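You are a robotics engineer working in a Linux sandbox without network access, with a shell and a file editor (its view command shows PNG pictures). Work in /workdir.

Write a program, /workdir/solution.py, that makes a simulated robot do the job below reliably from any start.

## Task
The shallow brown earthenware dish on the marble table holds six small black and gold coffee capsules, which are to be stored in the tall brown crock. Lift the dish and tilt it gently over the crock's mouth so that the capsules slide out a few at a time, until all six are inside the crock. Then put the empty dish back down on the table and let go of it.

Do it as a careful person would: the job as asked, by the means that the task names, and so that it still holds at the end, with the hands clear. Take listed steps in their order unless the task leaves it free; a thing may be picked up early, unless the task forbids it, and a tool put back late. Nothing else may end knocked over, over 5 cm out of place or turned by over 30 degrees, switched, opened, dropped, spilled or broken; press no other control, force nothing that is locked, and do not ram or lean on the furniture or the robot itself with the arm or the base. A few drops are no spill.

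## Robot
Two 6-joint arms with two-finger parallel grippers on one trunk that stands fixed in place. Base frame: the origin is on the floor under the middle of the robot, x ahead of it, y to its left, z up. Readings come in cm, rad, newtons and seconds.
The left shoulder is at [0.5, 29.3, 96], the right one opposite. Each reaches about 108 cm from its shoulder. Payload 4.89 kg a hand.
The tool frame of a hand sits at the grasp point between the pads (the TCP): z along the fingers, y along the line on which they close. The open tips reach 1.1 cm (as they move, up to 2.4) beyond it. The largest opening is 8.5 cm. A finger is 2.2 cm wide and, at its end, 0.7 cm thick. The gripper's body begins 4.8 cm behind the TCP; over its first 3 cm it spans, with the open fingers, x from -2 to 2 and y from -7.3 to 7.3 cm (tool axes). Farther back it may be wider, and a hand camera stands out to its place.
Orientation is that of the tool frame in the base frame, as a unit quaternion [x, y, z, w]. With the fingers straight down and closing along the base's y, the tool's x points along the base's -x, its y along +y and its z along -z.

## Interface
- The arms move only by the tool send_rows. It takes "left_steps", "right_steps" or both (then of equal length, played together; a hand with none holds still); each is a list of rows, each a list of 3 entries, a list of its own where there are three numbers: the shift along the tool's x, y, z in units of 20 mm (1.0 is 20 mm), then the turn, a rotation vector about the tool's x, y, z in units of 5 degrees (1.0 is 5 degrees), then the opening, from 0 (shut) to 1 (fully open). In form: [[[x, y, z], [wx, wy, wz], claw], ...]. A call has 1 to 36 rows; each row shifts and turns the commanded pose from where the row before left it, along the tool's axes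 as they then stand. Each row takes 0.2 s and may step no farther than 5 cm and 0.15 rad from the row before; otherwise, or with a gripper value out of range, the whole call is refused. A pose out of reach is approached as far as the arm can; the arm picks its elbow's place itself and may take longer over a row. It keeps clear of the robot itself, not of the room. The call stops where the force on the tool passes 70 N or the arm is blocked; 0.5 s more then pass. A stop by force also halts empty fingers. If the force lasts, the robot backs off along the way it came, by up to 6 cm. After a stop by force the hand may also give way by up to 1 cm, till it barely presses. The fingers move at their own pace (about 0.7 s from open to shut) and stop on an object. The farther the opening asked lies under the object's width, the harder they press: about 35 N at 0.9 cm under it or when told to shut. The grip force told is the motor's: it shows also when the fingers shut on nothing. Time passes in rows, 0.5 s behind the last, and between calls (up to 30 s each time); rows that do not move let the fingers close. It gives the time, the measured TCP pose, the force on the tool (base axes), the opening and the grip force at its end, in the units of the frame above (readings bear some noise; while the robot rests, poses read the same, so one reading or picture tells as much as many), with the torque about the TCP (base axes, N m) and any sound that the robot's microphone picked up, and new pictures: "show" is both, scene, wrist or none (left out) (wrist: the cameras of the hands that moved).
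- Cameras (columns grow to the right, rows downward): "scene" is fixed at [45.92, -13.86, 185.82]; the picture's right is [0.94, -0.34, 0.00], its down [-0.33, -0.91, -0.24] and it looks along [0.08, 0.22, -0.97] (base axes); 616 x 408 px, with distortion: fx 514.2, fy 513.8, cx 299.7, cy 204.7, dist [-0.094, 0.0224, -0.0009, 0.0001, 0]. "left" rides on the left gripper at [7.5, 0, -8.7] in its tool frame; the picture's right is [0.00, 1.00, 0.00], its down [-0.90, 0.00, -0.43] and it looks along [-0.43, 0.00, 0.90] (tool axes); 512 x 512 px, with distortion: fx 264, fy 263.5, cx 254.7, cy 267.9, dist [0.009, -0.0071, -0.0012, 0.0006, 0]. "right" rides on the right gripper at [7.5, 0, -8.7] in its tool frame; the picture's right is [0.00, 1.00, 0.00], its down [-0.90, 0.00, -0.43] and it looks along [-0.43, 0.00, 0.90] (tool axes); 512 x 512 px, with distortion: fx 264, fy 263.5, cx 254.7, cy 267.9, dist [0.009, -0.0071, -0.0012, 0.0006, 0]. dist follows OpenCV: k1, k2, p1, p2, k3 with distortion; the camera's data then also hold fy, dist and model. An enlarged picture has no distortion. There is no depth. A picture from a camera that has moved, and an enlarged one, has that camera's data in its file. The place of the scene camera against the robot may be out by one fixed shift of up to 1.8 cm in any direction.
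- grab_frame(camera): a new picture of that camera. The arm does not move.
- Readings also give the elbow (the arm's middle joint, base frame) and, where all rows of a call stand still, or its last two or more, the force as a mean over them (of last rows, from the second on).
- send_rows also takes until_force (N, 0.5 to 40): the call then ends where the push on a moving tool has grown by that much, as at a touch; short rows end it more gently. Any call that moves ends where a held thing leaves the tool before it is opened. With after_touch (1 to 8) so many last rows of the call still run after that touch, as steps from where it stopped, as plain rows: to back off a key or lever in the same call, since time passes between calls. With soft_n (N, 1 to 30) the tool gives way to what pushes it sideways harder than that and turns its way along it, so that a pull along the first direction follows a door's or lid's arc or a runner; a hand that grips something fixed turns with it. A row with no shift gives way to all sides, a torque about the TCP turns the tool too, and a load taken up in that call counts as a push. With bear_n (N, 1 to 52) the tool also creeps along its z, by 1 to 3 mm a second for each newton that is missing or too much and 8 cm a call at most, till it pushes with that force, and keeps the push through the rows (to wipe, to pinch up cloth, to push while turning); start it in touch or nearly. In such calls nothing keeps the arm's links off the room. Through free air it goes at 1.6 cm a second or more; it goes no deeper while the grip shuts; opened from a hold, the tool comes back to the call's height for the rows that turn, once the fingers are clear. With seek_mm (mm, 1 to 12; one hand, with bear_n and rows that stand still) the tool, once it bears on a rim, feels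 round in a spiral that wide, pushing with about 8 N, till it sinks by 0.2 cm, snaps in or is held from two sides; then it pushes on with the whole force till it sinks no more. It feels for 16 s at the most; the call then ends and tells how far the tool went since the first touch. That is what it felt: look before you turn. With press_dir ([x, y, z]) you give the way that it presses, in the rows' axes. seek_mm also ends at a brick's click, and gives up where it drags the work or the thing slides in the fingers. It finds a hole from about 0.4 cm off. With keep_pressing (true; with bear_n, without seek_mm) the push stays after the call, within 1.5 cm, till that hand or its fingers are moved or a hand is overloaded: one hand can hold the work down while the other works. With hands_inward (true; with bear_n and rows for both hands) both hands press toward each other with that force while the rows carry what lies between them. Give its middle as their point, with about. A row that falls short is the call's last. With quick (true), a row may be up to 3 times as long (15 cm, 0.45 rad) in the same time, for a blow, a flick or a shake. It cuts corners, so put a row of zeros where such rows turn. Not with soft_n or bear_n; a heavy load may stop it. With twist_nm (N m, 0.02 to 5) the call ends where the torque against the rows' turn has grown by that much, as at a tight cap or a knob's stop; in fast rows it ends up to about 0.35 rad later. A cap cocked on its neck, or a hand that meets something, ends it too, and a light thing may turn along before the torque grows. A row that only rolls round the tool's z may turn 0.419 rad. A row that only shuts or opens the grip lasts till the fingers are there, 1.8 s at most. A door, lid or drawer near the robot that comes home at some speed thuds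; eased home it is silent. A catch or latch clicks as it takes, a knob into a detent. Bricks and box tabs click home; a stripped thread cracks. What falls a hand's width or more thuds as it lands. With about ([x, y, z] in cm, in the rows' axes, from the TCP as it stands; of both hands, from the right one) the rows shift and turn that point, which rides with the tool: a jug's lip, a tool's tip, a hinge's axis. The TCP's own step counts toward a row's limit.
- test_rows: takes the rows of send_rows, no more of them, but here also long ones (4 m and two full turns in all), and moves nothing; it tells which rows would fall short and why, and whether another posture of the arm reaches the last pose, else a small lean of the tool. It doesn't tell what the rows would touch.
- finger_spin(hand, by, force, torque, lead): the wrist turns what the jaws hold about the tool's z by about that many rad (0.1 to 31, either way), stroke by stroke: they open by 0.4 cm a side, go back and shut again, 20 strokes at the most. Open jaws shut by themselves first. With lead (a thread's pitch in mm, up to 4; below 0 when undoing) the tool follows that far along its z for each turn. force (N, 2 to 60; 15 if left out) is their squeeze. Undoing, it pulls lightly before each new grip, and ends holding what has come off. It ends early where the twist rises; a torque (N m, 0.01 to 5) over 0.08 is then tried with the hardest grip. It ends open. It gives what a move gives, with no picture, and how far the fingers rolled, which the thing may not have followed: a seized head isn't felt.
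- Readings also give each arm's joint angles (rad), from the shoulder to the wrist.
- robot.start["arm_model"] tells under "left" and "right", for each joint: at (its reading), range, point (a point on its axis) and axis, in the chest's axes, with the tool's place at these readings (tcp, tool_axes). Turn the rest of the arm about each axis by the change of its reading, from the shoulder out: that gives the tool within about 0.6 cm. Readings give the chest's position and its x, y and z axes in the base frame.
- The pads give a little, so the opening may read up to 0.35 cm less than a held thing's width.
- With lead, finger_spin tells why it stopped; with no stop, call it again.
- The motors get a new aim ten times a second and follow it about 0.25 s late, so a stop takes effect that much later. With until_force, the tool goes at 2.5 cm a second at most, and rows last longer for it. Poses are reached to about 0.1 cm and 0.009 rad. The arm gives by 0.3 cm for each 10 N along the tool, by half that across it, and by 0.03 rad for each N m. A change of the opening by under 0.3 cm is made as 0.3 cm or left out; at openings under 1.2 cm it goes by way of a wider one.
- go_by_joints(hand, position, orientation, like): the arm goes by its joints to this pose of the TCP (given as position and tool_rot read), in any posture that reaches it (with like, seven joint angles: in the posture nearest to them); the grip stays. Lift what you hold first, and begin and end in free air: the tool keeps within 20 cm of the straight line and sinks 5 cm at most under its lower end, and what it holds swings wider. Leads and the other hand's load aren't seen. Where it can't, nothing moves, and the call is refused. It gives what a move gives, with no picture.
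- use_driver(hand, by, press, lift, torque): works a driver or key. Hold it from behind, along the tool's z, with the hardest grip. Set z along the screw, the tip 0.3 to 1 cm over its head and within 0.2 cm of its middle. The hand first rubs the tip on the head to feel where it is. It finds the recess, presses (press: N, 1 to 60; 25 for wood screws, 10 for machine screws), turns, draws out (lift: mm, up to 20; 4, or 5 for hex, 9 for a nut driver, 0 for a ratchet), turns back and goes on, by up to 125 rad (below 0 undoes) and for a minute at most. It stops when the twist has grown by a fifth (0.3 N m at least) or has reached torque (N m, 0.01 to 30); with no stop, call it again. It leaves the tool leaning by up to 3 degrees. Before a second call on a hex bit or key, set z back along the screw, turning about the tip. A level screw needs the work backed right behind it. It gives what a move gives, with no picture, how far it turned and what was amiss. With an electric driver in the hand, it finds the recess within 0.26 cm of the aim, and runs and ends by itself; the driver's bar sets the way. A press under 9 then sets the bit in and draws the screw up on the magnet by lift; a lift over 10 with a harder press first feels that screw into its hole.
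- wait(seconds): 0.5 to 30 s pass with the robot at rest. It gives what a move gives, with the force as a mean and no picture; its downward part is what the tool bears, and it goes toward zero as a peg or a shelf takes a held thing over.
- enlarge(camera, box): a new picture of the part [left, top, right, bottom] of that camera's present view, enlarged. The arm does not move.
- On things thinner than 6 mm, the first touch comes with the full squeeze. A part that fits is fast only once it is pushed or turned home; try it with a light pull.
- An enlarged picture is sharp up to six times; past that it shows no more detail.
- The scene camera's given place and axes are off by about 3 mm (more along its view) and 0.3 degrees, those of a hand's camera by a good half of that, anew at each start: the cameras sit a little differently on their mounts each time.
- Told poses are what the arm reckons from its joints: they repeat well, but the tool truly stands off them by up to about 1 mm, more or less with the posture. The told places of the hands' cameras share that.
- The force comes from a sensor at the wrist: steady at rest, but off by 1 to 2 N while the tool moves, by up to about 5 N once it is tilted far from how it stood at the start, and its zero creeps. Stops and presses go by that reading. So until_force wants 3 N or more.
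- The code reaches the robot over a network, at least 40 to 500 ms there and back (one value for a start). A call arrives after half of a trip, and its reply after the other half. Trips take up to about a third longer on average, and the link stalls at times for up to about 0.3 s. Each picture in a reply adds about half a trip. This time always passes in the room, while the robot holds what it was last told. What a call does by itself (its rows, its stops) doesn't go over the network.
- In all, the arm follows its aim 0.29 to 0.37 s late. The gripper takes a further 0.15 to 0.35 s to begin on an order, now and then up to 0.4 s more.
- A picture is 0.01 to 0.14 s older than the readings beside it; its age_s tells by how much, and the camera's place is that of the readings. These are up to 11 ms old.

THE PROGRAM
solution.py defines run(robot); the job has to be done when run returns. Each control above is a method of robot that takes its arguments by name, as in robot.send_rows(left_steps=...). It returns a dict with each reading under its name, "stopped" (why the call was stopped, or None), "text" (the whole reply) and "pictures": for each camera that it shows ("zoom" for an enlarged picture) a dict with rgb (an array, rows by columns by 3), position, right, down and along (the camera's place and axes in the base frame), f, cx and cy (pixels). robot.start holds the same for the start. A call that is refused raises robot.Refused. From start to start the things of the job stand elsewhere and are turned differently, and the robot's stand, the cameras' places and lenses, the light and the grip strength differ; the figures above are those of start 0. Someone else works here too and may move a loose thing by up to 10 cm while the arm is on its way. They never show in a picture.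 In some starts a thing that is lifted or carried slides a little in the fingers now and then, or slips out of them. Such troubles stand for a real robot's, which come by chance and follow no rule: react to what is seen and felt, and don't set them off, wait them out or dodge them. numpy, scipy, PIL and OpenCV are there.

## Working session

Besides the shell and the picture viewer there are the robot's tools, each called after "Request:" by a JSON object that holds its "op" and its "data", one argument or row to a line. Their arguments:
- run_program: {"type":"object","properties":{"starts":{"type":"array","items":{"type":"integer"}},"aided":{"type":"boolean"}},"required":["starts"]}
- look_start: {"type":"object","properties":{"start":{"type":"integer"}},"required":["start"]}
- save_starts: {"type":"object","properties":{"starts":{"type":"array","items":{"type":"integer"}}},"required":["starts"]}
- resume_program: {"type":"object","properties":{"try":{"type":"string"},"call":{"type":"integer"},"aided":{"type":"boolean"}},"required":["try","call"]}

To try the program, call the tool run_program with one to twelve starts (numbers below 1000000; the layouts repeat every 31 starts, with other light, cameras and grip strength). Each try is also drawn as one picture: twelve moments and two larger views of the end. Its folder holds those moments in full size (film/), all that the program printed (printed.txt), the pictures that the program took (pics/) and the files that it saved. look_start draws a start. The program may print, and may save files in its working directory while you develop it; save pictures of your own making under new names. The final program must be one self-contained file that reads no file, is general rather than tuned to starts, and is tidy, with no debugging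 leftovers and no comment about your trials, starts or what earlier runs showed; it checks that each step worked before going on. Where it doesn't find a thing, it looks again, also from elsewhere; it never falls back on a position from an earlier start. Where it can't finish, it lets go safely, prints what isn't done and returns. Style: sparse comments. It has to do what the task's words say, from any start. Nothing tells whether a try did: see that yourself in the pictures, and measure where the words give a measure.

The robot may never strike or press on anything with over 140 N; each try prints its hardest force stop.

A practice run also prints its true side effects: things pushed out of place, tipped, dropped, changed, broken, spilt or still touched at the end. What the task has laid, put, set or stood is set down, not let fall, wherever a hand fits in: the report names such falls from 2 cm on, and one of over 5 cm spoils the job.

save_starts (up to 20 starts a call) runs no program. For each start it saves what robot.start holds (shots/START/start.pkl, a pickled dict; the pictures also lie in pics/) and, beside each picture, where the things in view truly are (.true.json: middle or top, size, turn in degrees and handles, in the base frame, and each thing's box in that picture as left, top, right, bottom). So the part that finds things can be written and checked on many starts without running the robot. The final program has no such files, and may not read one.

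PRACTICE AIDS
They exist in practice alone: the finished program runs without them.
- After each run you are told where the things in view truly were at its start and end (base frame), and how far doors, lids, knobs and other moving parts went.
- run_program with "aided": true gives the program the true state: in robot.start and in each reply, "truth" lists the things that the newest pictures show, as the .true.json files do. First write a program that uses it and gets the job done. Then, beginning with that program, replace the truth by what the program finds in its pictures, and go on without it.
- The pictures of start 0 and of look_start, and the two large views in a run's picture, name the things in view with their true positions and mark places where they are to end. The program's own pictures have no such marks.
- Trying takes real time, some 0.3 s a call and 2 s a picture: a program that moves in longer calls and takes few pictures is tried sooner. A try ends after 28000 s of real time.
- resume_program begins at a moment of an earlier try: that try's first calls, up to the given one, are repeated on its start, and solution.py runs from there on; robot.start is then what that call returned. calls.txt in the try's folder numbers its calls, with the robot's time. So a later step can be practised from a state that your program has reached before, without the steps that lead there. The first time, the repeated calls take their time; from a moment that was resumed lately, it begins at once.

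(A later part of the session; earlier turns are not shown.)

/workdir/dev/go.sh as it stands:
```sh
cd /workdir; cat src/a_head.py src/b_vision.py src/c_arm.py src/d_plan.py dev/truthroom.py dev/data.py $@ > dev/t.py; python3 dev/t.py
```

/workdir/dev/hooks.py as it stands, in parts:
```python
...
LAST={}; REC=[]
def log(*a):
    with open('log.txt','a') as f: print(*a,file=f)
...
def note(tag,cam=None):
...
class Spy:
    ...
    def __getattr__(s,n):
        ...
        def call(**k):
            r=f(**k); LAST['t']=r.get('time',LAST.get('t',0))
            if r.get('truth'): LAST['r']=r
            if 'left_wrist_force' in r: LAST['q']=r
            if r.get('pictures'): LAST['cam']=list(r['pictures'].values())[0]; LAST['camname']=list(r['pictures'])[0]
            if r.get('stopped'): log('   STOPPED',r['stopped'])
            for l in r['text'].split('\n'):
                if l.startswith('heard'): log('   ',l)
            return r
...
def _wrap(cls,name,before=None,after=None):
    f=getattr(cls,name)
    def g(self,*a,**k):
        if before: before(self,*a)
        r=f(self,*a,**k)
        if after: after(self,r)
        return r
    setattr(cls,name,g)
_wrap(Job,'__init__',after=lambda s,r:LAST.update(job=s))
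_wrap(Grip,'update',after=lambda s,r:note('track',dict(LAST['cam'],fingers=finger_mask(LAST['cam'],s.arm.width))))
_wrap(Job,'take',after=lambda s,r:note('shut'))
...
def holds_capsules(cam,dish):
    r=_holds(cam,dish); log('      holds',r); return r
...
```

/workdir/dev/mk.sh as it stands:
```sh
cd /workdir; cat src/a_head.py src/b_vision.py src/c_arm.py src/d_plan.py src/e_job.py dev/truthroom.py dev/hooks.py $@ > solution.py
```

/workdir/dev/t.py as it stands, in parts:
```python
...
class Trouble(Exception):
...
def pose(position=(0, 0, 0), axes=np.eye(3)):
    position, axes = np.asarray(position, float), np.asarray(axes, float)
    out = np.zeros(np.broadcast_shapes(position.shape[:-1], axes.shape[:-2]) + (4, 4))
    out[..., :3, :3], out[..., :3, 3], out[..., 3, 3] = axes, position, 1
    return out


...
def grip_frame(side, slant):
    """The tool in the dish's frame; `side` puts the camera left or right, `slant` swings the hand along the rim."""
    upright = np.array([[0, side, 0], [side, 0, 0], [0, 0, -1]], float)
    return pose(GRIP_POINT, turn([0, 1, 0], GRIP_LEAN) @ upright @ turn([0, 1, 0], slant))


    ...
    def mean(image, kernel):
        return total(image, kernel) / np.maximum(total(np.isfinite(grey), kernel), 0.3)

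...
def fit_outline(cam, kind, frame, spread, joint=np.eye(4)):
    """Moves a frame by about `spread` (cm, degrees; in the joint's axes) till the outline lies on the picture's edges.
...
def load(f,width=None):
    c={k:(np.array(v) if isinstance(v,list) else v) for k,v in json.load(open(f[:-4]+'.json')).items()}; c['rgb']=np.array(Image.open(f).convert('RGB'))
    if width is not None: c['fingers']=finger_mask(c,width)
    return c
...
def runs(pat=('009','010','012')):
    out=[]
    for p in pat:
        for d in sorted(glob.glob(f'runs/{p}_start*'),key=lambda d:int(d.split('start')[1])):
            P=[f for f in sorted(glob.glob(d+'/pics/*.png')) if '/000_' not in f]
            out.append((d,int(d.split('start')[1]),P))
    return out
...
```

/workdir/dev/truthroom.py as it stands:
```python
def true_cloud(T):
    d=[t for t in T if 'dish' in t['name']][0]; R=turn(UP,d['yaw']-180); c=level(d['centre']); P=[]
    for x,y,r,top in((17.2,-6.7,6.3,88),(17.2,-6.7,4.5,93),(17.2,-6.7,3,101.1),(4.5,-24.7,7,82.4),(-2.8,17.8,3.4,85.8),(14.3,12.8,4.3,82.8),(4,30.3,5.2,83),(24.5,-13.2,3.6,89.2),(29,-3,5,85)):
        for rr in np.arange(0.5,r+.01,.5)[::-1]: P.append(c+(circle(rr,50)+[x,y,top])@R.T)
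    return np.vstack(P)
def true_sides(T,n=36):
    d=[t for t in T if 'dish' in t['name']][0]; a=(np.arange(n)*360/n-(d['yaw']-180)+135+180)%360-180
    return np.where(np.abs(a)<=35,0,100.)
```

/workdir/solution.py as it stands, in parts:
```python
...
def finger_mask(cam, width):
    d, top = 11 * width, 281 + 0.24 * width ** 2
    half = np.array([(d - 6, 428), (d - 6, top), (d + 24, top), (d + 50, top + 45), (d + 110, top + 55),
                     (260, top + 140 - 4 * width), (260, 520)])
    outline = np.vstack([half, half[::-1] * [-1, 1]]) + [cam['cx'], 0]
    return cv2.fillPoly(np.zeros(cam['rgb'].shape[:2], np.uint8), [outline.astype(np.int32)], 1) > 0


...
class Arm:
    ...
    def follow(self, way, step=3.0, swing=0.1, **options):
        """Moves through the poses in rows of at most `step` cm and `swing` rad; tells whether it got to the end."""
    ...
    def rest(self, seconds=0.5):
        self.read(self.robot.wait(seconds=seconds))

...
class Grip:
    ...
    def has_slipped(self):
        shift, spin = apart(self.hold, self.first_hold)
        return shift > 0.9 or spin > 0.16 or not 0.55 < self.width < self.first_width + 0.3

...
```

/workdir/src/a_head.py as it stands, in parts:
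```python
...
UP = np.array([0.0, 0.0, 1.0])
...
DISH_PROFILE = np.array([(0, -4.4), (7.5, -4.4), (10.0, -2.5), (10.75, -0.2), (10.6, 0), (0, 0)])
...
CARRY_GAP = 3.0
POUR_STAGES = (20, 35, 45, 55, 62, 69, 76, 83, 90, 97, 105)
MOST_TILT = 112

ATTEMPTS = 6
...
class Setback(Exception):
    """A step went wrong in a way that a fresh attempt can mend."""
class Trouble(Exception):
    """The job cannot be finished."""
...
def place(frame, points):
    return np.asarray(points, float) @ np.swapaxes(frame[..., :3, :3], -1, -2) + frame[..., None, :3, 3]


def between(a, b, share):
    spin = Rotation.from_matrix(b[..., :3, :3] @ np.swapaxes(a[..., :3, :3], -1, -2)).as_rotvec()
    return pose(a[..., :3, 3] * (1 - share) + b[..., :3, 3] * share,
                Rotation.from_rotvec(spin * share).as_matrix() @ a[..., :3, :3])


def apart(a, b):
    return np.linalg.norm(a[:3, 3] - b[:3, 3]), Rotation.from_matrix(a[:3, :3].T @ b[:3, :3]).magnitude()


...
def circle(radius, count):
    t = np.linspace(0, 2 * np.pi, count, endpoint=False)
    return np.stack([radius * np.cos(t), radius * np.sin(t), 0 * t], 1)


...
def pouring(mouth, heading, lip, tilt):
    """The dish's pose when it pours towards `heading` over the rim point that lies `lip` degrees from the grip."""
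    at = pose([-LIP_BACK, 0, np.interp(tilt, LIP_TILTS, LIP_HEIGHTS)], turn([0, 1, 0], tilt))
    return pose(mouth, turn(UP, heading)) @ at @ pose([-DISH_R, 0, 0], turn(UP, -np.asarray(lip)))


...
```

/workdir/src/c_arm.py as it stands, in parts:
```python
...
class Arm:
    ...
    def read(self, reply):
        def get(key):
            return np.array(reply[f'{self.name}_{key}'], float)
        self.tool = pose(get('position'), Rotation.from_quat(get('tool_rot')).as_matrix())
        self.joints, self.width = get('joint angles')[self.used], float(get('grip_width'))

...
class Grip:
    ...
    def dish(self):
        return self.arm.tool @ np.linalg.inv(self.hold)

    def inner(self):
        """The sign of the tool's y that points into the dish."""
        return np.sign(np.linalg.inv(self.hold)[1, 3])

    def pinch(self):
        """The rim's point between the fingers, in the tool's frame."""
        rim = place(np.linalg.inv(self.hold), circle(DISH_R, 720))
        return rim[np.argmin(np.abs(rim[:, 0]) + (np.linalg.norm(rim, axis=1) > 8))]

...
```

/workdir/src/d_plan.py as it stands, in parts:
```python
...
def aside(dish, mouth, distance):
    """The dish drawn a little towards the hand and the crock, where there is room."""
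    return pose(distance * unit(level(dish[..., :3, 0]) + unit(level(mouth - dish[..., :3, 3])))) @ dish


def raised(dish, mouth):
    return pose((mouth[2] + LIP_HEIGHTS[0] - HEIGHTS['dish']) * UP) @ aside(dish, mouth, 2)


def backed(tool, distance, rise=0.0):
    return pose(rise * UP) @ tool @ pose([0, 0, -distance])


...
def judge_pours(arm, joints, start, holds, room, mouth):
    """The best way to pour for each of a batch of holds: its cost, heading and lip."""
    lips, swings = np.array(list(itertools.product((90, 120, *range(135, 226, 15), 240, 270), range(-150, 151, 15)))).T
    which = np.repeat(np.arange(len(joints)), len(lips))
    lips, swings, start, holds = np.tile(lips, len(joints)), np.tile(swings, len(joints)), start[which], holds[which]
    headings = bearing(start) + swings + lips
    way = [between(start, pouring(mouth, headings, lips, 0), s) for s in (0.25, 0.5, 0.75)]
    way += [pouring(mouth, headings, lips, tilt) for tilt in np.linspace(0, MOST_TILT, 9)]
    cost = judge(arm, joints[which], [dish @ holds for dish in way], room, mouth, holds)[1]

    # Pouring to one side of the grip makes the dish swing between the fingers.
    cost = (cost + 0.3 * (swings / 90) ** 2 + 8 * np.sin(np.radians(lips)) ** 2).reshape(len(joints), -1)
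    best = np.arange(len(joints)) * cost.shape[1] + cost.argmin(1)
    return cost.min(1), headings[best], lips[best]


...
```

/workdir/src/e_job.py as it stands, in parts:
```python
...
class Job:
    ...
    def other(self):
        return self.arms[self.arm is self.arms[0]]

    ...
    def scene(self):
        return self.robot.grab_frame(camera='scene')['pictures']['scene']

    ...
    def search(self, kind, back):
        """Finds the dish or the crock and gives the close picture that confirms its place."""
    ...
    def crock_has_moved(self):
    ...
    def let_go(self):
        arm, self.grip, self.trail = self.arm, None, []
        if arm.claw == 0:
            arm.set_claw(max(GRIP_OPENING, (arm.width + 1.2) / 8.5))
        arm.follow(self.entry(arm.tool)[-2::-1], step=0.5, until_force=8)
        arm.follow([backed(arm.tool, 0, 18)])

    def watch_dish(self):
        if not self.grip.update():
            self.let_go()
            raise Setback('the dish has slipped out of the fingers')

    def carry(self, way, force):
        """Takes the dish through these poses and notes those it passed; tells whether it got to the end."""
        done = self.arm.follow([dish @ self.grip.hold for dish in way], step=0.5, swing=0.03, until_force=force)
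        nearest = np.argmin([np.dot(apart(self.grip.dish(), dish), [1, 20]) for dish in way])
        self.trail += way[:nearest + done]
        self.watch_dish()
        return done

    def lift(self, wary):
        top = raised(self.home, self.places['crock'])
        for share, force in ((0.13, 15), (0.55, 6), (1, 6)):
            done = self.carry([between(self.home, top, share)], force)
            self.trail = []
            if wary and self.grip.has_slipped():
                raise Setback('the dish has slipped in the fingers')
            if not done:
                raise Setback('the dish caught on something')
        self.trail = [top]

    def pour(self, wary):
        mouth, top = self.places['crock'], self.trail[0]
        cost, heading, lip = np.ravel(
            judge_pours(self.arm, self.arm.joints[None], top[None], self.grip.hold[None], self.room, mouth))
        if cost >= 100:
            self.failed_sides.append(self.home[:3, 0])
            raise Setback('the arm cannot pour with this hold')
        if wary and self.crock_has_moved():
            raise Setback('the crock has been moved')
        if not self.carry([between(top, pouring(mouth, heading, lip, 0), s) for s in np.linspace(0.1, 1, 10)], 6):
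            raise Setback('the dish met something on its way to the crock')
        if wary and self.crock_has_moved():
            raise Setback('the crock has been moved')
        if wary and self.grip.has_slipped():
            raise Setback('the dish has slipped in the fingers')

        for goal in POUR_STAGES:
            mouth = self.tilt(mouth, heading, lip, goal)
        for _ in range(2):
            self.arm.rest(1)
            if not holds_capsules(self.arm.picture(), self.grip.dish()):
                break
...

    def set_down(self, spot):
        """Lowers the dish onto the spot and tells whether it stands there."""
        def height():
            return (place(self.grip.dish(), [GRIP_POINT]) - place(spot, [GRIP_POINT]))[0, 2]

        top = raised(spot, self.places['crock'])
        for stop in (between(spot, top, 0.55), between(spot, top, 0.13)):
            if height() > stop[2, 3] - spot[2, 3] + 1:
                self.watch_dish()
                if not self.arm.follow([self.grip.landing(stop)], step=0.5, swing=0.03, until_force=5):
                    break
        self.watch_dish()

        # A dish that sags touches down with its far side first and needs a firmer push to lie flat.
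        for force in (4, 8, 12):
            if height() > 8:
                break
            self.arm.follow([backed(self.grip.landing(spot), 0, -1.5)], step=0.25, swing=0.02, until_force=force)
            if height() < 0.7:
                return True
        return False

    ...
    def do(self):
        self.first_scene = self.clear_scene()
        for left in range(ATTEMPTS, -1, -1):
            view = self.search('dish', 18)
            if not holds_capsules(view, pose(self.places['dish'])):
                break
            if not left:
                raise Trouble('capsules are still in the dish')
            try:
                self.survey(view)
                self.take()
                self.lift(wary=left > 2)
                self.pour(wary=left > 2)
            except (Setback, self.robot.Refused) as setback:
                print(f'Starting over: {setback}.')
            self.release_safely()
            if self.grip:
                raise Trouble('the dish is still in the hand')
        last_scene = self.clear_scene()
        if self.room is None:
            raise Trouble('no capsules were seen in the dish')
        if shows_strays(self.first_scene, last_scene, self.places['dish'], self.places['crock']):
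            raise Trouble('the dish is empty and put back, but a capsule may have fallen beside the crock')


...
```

```bash
cd /workdir && cat > dev/t26.py <<'EOF'
from multiprocessing import Pool
cv2.setNumThreads(1)
PAR=dict(NARROW=[0,0.03,0.0,2.5,2,1.5],GROW=[0,0.2,2.5,15,8,5],FIRST=[0,0.15,0.2,3,3,4],WIDES=[[0,0.1,0.8,10,6,4]],DROP=0.8,GAIN=0.01,WGAIN=0.01)
class FA:
    def picture(s): return s.cam
class G2(Grip):
    def __init__(self, arm, planned):
        self.arm, self.hold, self.width, self.support = arm, planned, arm.width, 0
        self.refit(self.inner() * (arm.width / 2 - 0.35) - self.pinch()[1], FIRST, 0)
    def refit(self, shift, spread, least_gain):
        cam, tool = self.arm.picture(), self.arm.tool @ pose([0, shift, 0])
        old, joint = tool @ np.linalg.inv(self.hold), tool @ pose(self.pinch())
        new, support, before = fit_outline(cam, 'dish', old, spread, joint); s0=support
        if support < DROP * self.support:
            for W in WIDES:
                wider = fit_outline(cam, 'dish', old, np.maximum(W,spread), joint)
                if wider[1] > support + WGAIN: new, support = wider[:2]
        self.hold = np.linalg.inv(new if support >= before + least_gain else old) @ self.arm.tool
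        self.width, self.support = self.arm.width, support
    def update(self):
        change = self.arm.width - self.width
        self.refit(self.inner() * change / 2, np.clip(abs(change) - 0.06, 0, 0.4) * np.array(GROW) + NARROW, GAIN)
def one(a):
    (d,sn,P),par=a; globals().update(par)
    R=[r for r in pickle.load(open(d+'/rec.pkl','rb')) if r[0]!='watch']
    if not R: return
    L=open(d+'/log.txt').read(); m=re.search(r'plan \w+ \(array\(\[(.*?)\]',L)
    if m: _,side,slant=map(int,m[1].split(','))
    else: side,slant=map(int,re.findall(r'plan \w+ g\d+ \[\((.*?)\)',L)[-1].split(','))
    arm=FA(); g=None; E=[]
    for tag,cam,tool,old,T,w in R:
        arm.cam,arm.tool,arm.width=cam,tool,w
        if g is None: g=G2(arm,grip_frame(side,slant))
        else: g.update()
        D=g.dish(); t=[t for t in T if 'dish' in t['name']][0]; e=(D[:3,3]-2.15*D[:3,2]-t['centre'])
        E.append((np.linalg.norm(e),np.degrees(np.arccos(min(1,D[2,2])))-t['tilt'],g.support))
    return d[5:].replace('_start','/'),np.array(E)
HARD=('010/10','012/18','019/18','019/44','019/24')
def ev(show=False,only=None,**k):
    RR=[r for r in runs(('009','010','012','015','019')) if only is None or r[0][5:].replace('_start','/') in only]
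    with Pool(2) as p: O=[o for o in p.map(one,[(r,{**PAR,**k}) for r in RR],1) if o]
    A=np.vstack([E for sn,E in O if sn not in HARD] or [[0,0,0]])
    print(k,'err %.2f p95 %.2f max %.2f'%(A[:,0].mean(),np.percentile(A[:,0],95),A[:,0].max()),'tilt sd %.1f'%A[:,1].std(),'hard',[E[:,0].mean().round(2) for sn,E in O if sn in HARD],flush=True)
    if show:
        for sn,E in O:
            if E[:,0].max()>.7: print('  ',sn,E[:,0].round(1),E[:,2].round(2))
EOF
cat > dev/t27.py <<'EOF'
ev(True,HARD)
ev(True,HARD,WIDES=[[0,.03,.1,1.5,12,1],[0,0.1,0.8,10,6,4]],DROP=.95)
ev(False,HARD,WIDES=[[0,.03,.1,1.5,12,1]],DROP=.95)
ev(False,HARD,WIDES=[],NARROW=[0,.03,0,2,8,1.5])
ev(False,HARD,WIDES=[],NARROW=[0,.03,0.1,2.5,5,1.5])
ev(False,HARD,WIDES=[[0,.05,.3,3,12,3]],DROP=9)
EOF
time OMP_NUM_THREADS=1 bash dev/go.sh dev/t26.py dev/t27.py
```

```text
{} err 0.00 p95 0.00 max 0.00 tilt sd 0.0 hard [0.22, 0.3, 3.97, 0.29, 0.19]
   010/10 [0.2 0.9 0.6 0.1 0.2 0.1 0.1 0.1 0.1 0.1 0.1 0.1 0.1 0.1 0.4 0.3 0.3] [0.55 0.47 0.49 0.47 0.42 0.38 0.37 0.39 0.38 0.37 0.38 0.36 0.36 0.37 0.37 0.39 0.43]
   012/18 [0.2 0.2 0.2 0.1 0.4 0.8 0.4 0.3 0.3 0.3 0.2 0.3 0.2 0.2] [0.52 0.53 0.62 0.56 0.36 0.33 0.31 0.36 0.37 0.38 0.36 0.39 0.39 0.38]
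   019/18 [0.1 0.2 0.1 0.3 0.3 0.2 0.3 0.3 0.3 3.3 4.5 4.9 4.9 5.  5.  5.  6.3 6.3 6.3 6.5 6.5 6.6 7.  7.9 7.6 7.3] [0.53 0.54 0.54 0.51 0.41 0.43 0.43 0.45 0.46 0.46 0.37 0.34 0.34 0.34 0.35 0.36 0.45 0.41 0.39 0.41 0.41 0.4  0.36 0.41 0.39 0.38]
{'WIDES': [[0, 0.03, 0.1, 1.5, 12, 1], [0, 0.1, 0.8, 10, 6, 4]], 'DROP': 0.95} err 0.00 p95 0.00 max 0.00 tilt sd 0.0 hard [0.69, 1.6, 5.24, 0.3, 0.45]
   010/10 [0.2 0.4 0.4 0.2 0.5 0.8 0.8 0.8 0.8 0.8 1.1 1.1 1.1 1.1 1.1 0.3 0.3] [0.55 0.49 0.49 0.47 0.45 0.38 0.38 0.39 0.38 0.4  0.39 0.37 0.36 0.35 0.35 0.42 0.46]
   012/18 [0.2 0.2 0.2 0.1 0.4 1.7 1.5 1.6 1.7 2.8 2.9 3.1 3.  2.9] [0.52 0.53 0.62 0.56 0.36 0.35 0.3  0.37 0.35 0.34 0.33 0.33 0.34 0.33]
   019/18 [ 0.1  0.2  0.1  0.3  0.2  0.3  0.3  0.3  0.2  3.3  5.9  7.2  9.1  8.7  9.4  9.3  6.1  6.7  6.7  8.1  8.1  7.5  8.7 10.2 10.   8.9] [0.53 0.54 0.54 0.51 0.45 0.47 0.46 0.49 0.49 0.46 0.41 0.41 0.39 0.39 0.38 0.37 0.39 0.46 0.43 0.46 0.44 0.42 0.41 0.41 0.39 0.39]
   019/44 [0.2 0.2 0.2 0.2 0.2 0.2 0.3 0.2 0.2 0.2 0.2 0.2 0.2 0.2 0.1 0.2 0.2 0.2 0.2 0.1 0.2 0.5 0.2 0.2 0.2 1.4 2.1 2.2 2.2] [0.52 0.5  0.51 0.43 0.45 0.5  0.48 0.51 0.49 0.48 0.48 0.46 0.48 0.48 0.48 0.44 0.46 0.46 0.48 0.48 0.47 0.43 0.42 0.43 0.41 0.41 0.41 0.42 0.42]
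{'WIDES': [[0, 0.03, 0.1, 1.5, 12, 1]], 'DROP': 0.95} err 0.00 p95 0.00 max 0.00 tilt sd 0.0 hard [0.24, 0.91, 0.45, 0.53, 0.23]
{'WIDES': [], 'NARROW': [0, 0.03, 0, 2, 8, 1.5]} err 0.00 p95 0.00 max 0.00 tilt sd 0.0 hard [0.26, 0.95, 0.44, 0.63, 0.23]
{'WIDES': [], 'NARROW': [0, 0.03, 0.1, 2.5, 5, 1.5]} err 0.00 p95 0.00 max 0.00 tilt sd 0.0 hard [0.5, 0.95, 0.5, 0.29, 0.22]
{'WIDES': [[0, 0.05, 0.3, 3, 12, 3]], 'DROP': 9} err 0.00 p95 0.00 max 0.00 tilt sd 0.0 hard [0.51, 1.09, 0.28, 0.28, 0.2]
real	1m27.914s
user	2m7.572s
sys	0m16.746s
```

```bash
cd /workdir && python3 - <<'EOF'
s=open('src/e_job.py').read()
a=s.index('    def carry(self'); b=s.index('    def set_down(')
s=s[:a]+'''    def carry(self, way, force):
        """Takes the dish through these poses and notes the hand's trail; tells whether it got to the end."""
        way = [dish @ self.grip.hold for dish in way]
        done = self.arm.follow(way, step=0.5, swing=0.03, until_force=force)
        nearest = np.argmin([np.dot(apart(self.arm.tool, tool), [1, 20]) for tool in way])
        self.trail += way[:nearest + done]
        self.watch_dish()
        return done

    def lift(self, wary):
        top = raised(self.home, self.places['crock'])
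        for share, force in ((0.13, 15), (0.55, 6), (1, 6)):
            done = self.carry([between(self.home, top, share)], force)
            self.trail = []
            if wary and self.grip.has_slipped():
                raise Setback('the dish has slipped in the fingers')
            if not done:
                raise Setback('the dish caught on something')
        self.trail = [self.arm.tool]

    def bring_over(self, wary):
        """Carries the dish to the crock's mouth and gives the heading and the lip to pour with."""
        mouth = self.places['crock']
        top = raised(self.home, mouth)
        cost, heading, lip = np.ravel(
            judge_pours(self.arm, self.arm.joints[None], top[None], self.grip.hold[None], self.room, mouth))
        if cost >= 100:
            self.failed_sides.append(self.home[:3, 0])
            raise Setback('the arm cannot pour with this hold')
        way = [between(top, pouring(mouth, heading, lip, 0), share) for share in np.linspace(0, 1, 13)]
        for part in (way[1:7], way[7:]):
            if not self.carry(part, 6):
                raise Setback('the dish met something on its way to the crock')
            if wary and self.grip.has_slipped():
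                raise Setback('the dish has slipped in the fingers')
            if wary and self.crock_has_moved():
                raise Setback('the crock has been moved')
        return heading, lip

    def pour(self, heading, lip):
        rise = 0
        for goal in POUR_STAGES:
            while not self.tilt(self.places['crock'] + rise * UP, heading, lip, goal):
                rise += 0.8
                if rise > 2.5:
                    raise Setback('the dish cannot be tilted any farther')
                self.arm.follow([backed(self.arm.tool, 0, 0.8)], step=0.4)
            if goal > 100:
                self.arm.rest(1)
                if not holds_capsules(self.arm.picture(), self.grip.dish()):
                    return

    def tilt(self, mouth, heading, lip, goal):
        axes = self.grip.dish()[:3, :3]
        now = np.degrees(np.arccos(min(1, axes[2, 2])))
        if now > 30:
            # Turning the hand against a swing would only feed it, so the dish pours the way that it hangs.
            heading, lip = np.degrees(np.arctan2([axes[1, 2], -axes[2, 1]], [axes[0, 2], -axes[2, 0]]))
        tilts = np.linspace(now, goal, int(abs(goal - now)) + 2)[1:]
        return self.carry([pouring(mouth, heading, lip, tilt) for tilt in tilts], 4)

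    def retrace(self):
        """Takes the hand back along its trail, as much higher as the dish needs to clear the crock."""
        way, self.trail = np.array([self.arm.tool] + self.trail[::-3] + self.trail[:1]), []
        hull = np.vstack([circle(radius, 36) + z * UP for radius, z in DISH_PROFILE])
        for part in np.array_split(way, -(-len(way) // 12)):
            self.watch_dish()
            lowest = place(part @ np.linalg.inv(self.grip.hold), hull)[..., 2].min(1)
            part[:, 2, 3] += np.maximum(self.places['crock'][2] + 2.5 - lowest, 0)
            if not (self.arm.follow(part, step=1.2, swing=0.06) or self.arm.follow(part[-1:], step=0.6, swing=0.03)):
                raise Trouble('the arm cannot bring the dish back from the crock, so it is still in the hand')

    def put_back(self):
        if len(self.trail) > 1:
            self.retrace()
        for distance in (0, 1.2, -1, 2.5):
            if self.set_down(aside(self.home, self.places['crock'], distance)):
                self.let_go()
                return
            self.arm.follow([backed(self.arm.tool, 0, 3)], step=0.5)
        raise Trouble('the dish could not be set down, so it is still in the hand')

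'''+s[b:]
s=s.replace("                self.pour(wary=left > 2)\n","                self.pour(*self.bring_over(wary=left > 2))\n")
open('src/e_job.py','w').write(s)
s=open('src/a_head.py').read()
s=s.replace('97, 105)','97, 105, 90, 112, 90, 112)').replace('MOST_TILT = 112\n','')
open('src/a_head.py','w').write(s)
s=open('src/d_plan.py').read()
s=s.replace("np.linspace(0, MOST_TILT, 9)]","np.linspace(0, max(POUR_STAGES), 9)]\n    way += [backed(way[-1], 0, 3)]")
open('src/d_plan.py','w').write(s)
s=open('dev/hooks.py').read()
s=s.replace("_wrap(Grip,'update',after=lambda s,r:note('track',dict(LAST['cam'],fingers=finger_mask(LAST['cam'],s.arm.width))))",
"""def _tracked(s,r):
    job=LAST['job']; cam=dict(LAST[s.arm.name],fingers=finger_mask(LAST[s.arm.name],s.arm.width))
    if EXTRA: cam['scene']=dict(job.scene()); cam['idle']=job.other().picture(); cam['mouth']=job.places['crock']
    note('track',cam)
_wrap(Grip,'update',after=_tracked); EXTRA=False""")
s=s.replace("LAST['camname']=list(r['pictures'])[0]","LAST['camname']=list(r['pictures'])[0]; LAST[LAST['camname']]=LAST['cam']")
open('dev/hooks.py','w').write(s)
EOF
cat > dev/e4.py <<'EOF'

EXTRA=True
EOF
bash dev/mk.sh dev/e4.py && sed -i 's/+ 8 \* np.sin(np.radians(lips)) \*\* 2/+ 8 * np.cos(np.radians(lips)) ** 2/' solution.py && grep -c "np.cos(np.radians(lips))" solution.py && python3 -c "import solution"
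```

```text
1
```

Request:
{"op": "run_program", "data": {
  "starts": [18,44,3,14,10,24],
  "aided": true
}}

```text
start 18: the program ran to its end; ended at 239 s after 139 calls; force stops 0; side effects: none; picture: runs/020_start18/film.png
truly, at the start (base frame, cm): earthenware dish middle [66.9, -6.8, 76.9], turned 180.0 degrees; salting crock middle [45.8, 7.9, 84.3], turned 180.0 degrees; coffee capsule middle [71.9, -9.3, 76.5], turned 101.0 degrees; coffee capsule middle [68.5, -11.8, 76.5], turned 129.0 degrees; coffee capsule middle [72.5, -5.2, 76.5], turned 177.0 degrees; coffee capsule middle [62.9, -6.8, 76.5], turned 180.0 degrees; coffee capsule middle [66.9, -2.8, 76.5], turned 180.0 degrees; coffee capsule middle [66.9, -6.8, 76.5], turned 180.0 degrees
truly, at the end (base frame, cm): earthenware dish middle [64.2, -5.1, 76.9], turned -162.0 degrees; salting crock middle [45.8, 7.9, 84.3], turned 180.0 degrees; coffee capsule middle [45.4, 10.5, 76.3], turned -22.0 degrees; coffee capsule middle [42.3, 10.7, 76.4], turned -161.0 degrees; coffee capsule middle [47.5, 7.7, 76.3], turned -111.0 degrees; coffee capsule middle [42.1, 6.3, 76.2], turned 108.0 degrees; coffee capsule middle [49.6, 10.7, 76.4], turned -156.0 degrees
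Done: the capsules are poured into the crock and the empty dish is back on the table.

start 44: the program ran to its end; ended at 219 s after 123 calls; force stops 0; side effects: none; picture: runs/020_start44/film.png
truly, at the start (base frame, cm): earthenware dish middle [76.8, 6.8, 76.9], turned 0.0 degrees; salting crock middle [97.9, -7.9, 84.3], turned 0.0 degrees; coffee capsule middle [71.8, 9.3, 76.5], turned -79.0 degrees; coffee capsule middle [75.2, 11.8, 76.5], turned -51.0 degrees; coffee capsule middle [71.2, 5.2, 76.5], turned -3.0 degrees; coffee capsule middle [80.8, 6.8, 76.5], turned 0.0 degrees; coffee capsule middle [76.8, 2.8, 76.5], turned 0.0 degrees; coffee capsule middle [76.8, 6.8, 76.5], turned 0.0 degrees
truly, at the end (base frame, cm): earthenware dish middle [76.1, 6.9, 76.9], turned 4.0 degrees; salting crock middle [97.9, -7.9, 84.3], turned 0.0 degrees; coffee capsule middle [97.3, -12.7, 76.3], turned 60.0 degrees; coffee capsule middle [101.2, -5.3, 76.3], turned 131.0 degrees; coffee capsule middle [102.2, -7.8, 76.2], turned 87.0 degrees
Done: the capsules are poured into the crock and the empty dish is back on the table.

start 3: the program ran to its end; ended at 186 s after 135 calls; force stops 0; side effects: none; picture: runs/020_start3/film.png
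truly, at the start (base frame, cm): earthenware dish middle [70.0, 4.3, 76.9], turned 180.0 degrees; salting crock middle [49.0, 19.0, 84.3], turned 180.0 degrees; coffee capsule middle [75.0, 1.8, 76.5], turned 101.0 degrees; coffee capsule middle [71.6, -0.7, 76.5], turned 129.0 degrees; coffee capsule middle [75.6, 5.9, 76.5], turned 177.0 degrees; coffee capsule middle [66.0, 4.3, 76.5], turned 180.0 degrees; coffee capsule middle [70.0, 8.3, 76.5], turned 180.0 degrees; coffee capsule middle [70.0, 4.3, 76.5], turned 180.0 degrees
truly, at the end (base frame, cm): earthenware dish middle [73.6, 2.1, 76.9], turned 151.0 degrees; salting crock middle [49.0, 19.0, 84.3], turned 180.0 degrees; coffee capsule middle [52.8, 15.5, 76.3], turned 114.0 degrees; coffee capsule middle [49.2, 17.4, 76.4], turned 140.0 degrees; coffee capsule middle [44.7, 20.7, 76.2], turned -28.0 degrees; coffee capsule middle [52.6, 20.8, 76.3], turned -79.0 degrees; coffee capsule middle [46.8, 23.8, 76.3], turned 89.0 degrees; coffee capsule middle [45.2, 16.6, 76.3], turned -113.0 degrees
Starting over: the dish cannot be tilted any farther.
Done: the capsules are poured into the crock and the empty dish is back on the table.

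start 14: the program ran to its end; ended at 180 s after 121 calls; force stops 0; side effects: none; picture: runs/020_start14/film.png
truly, at the start (base frame, cm): earthenware dish middle [75.0, -19.4, 76.9], turned 180.0 degrees; salting crock middle [53.9, -4.7, 84.3], turned 180.0 degrees; coffee capsule middle [80.0, -21.9, 76.5], turned 101.0 degrees; coffee capsule middle [76.6, -24.4, 76.5], turned 129.0 degrees; coffee capsule middle [80.6, -17.8, 76.5], turned 177.0 degrees; coffee capsule middle [71.0, -19.4, 76.5], turned 180.0 degrees; coffee capsule middle [75.0, -15.4, 76.5], turned 180.0 degrees; coffee capsule middle [75.0, -19.4, 76.5], turned 180.0 degrees
truly, at the end (base frame, cm): earthenware dish middle [74.4, -18.9, 76.9], turned -176.0 degrees; salting crock middle [53.9, -4.7, 84.3], turned 180.0 degrees; coffee capsule middle [56.5, -1.2, 76.3], turned 96.0 degrees; coffee capsule middle [54.7, -9.1, 76.4], turned 138.0 degrees; coffee capsule middle [53.8, -0.7, 76.3], turned -7.0 degrees; coffee capsule middle [53.5, -5.7, 76.4], turned -179.0 degrees; coffee capsule middle [50.2, -2.4, 76.3], turned -86.0 degrees; coffee capsule middle [58.1, -3.9, 76.3], turned -100.0 degrees
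Done: the capsules are poured into the crock and the empty dish is back on the table.

start 10: the program ran to its end; ended at 189 s after 120 calls; force stops 0; side effects: none; picture: runs/020_start10/film.png
truly, at the start (base frame, cm): earthenware dish middle [75.0, 0.0, 76.9], turned 180.0 degrees; salting crock middle [54.0, 14.8, 84.3], turned 180.0 degrees; coffee capsule middle [80.0, -2.5, 76.5], turned 101.0 degrees; coffee capsule middle [76.6, -5.0, 76.5], turned 129.0 degrees; coffee capsule middle [80.6, 1.6, 76.5], turned 177.0 degrees; coffee capsule middle [71.0, 0.0, 76.5], turned 180.0 degrees; coffee capsule middle [75.0, 4.0, 76.5], turned 180.0 degrees; coffee capsule middle [75.0, 0.0, 76.5], turned 180.0 degrees
truly, at the end (base frame, cm): earthenware dish middle [74.8, 0.2, 76.9], turned -176.0 degrees; salting crock middle [54.0, 14.8, 84.3], turned 180.0 degrees; coffee capsule middle [52.4, 15.0, 76.3], turned 153.0 degrees; coffee capsule middle [50.8, 12.1, 76.3], turned -128.0 degrees; coffee capsule middle [55.1, 14.6, 76.4], turned -178.0 degrees; coffee capsule middle [56.1, 11.4, 76.3], turned -120.0 degrees; coffee capsule middle [53.2, 10.4, 76.4], turned 164.0 degrees; coffee capsule middle [49.4, 16.5, 76.2], turned 85.0 degrees
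Done: the capsules are poured into the crock and the empty dish is back on the table.

start 24: the program ran to its end; ended at 275 s after 159 calls; force stops 0; side effects: none; picture: runs/020_start24/film.png
truly, at the start (base frame, cm): earthenware dish middle [96.2, 1.8, 76.9], turned -135.0 degrees; salting crock middle [70.9, -2.7, 84.3], turned -135.0 degrees; coffee capsule middle [101.5, 3.6, 76.5], turned 146.0 degrees; coffee capsule middle [100.9, -0.6, 76.5], turned 174.0 degrees; coffee capsule middle [99.1, 6.9, 76.5], turned -138.0 degrees; coffee capsule middle [93.4, -1.0, 76.5], turned -135.0 degrees; coffee capsule middle [93.4, 4.6, 76.5], turned -135.0 degrees; coffee capsule middle [96.2, 1.8, 76.5], turned -135.0 degrees
truly, at the end (base frame, cm): earthenware dish middle [97.5, 1.3, 76.9], turned -147.0 degrees; salting crock middle [70.9, -2.7, 84.3], turned -135.0 degrees; coffee capsule middle [75.1, -1.9, 76.4], turned -179.0 degrees; coffee capsule middle [67.4, -4.6, 76.2], turned 155.0 degrees; coffee capsule middle [73.8, 1.0, 76.3], turned -61.0 degrees; coffee capsule middle [70.3, -6.7, 76.2], turned 56.0 degrees; coffee capsule middle [74.3, -5.2, 76.3], turned 12.0 degrees; coffee capsule middle [70.1, 1.2, 76.3], turned 41.0 degrees
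Starting over: the dish has slipped in the fingers.
Done: the capsules are poured into the crock and the empty dish is back on the table.
```

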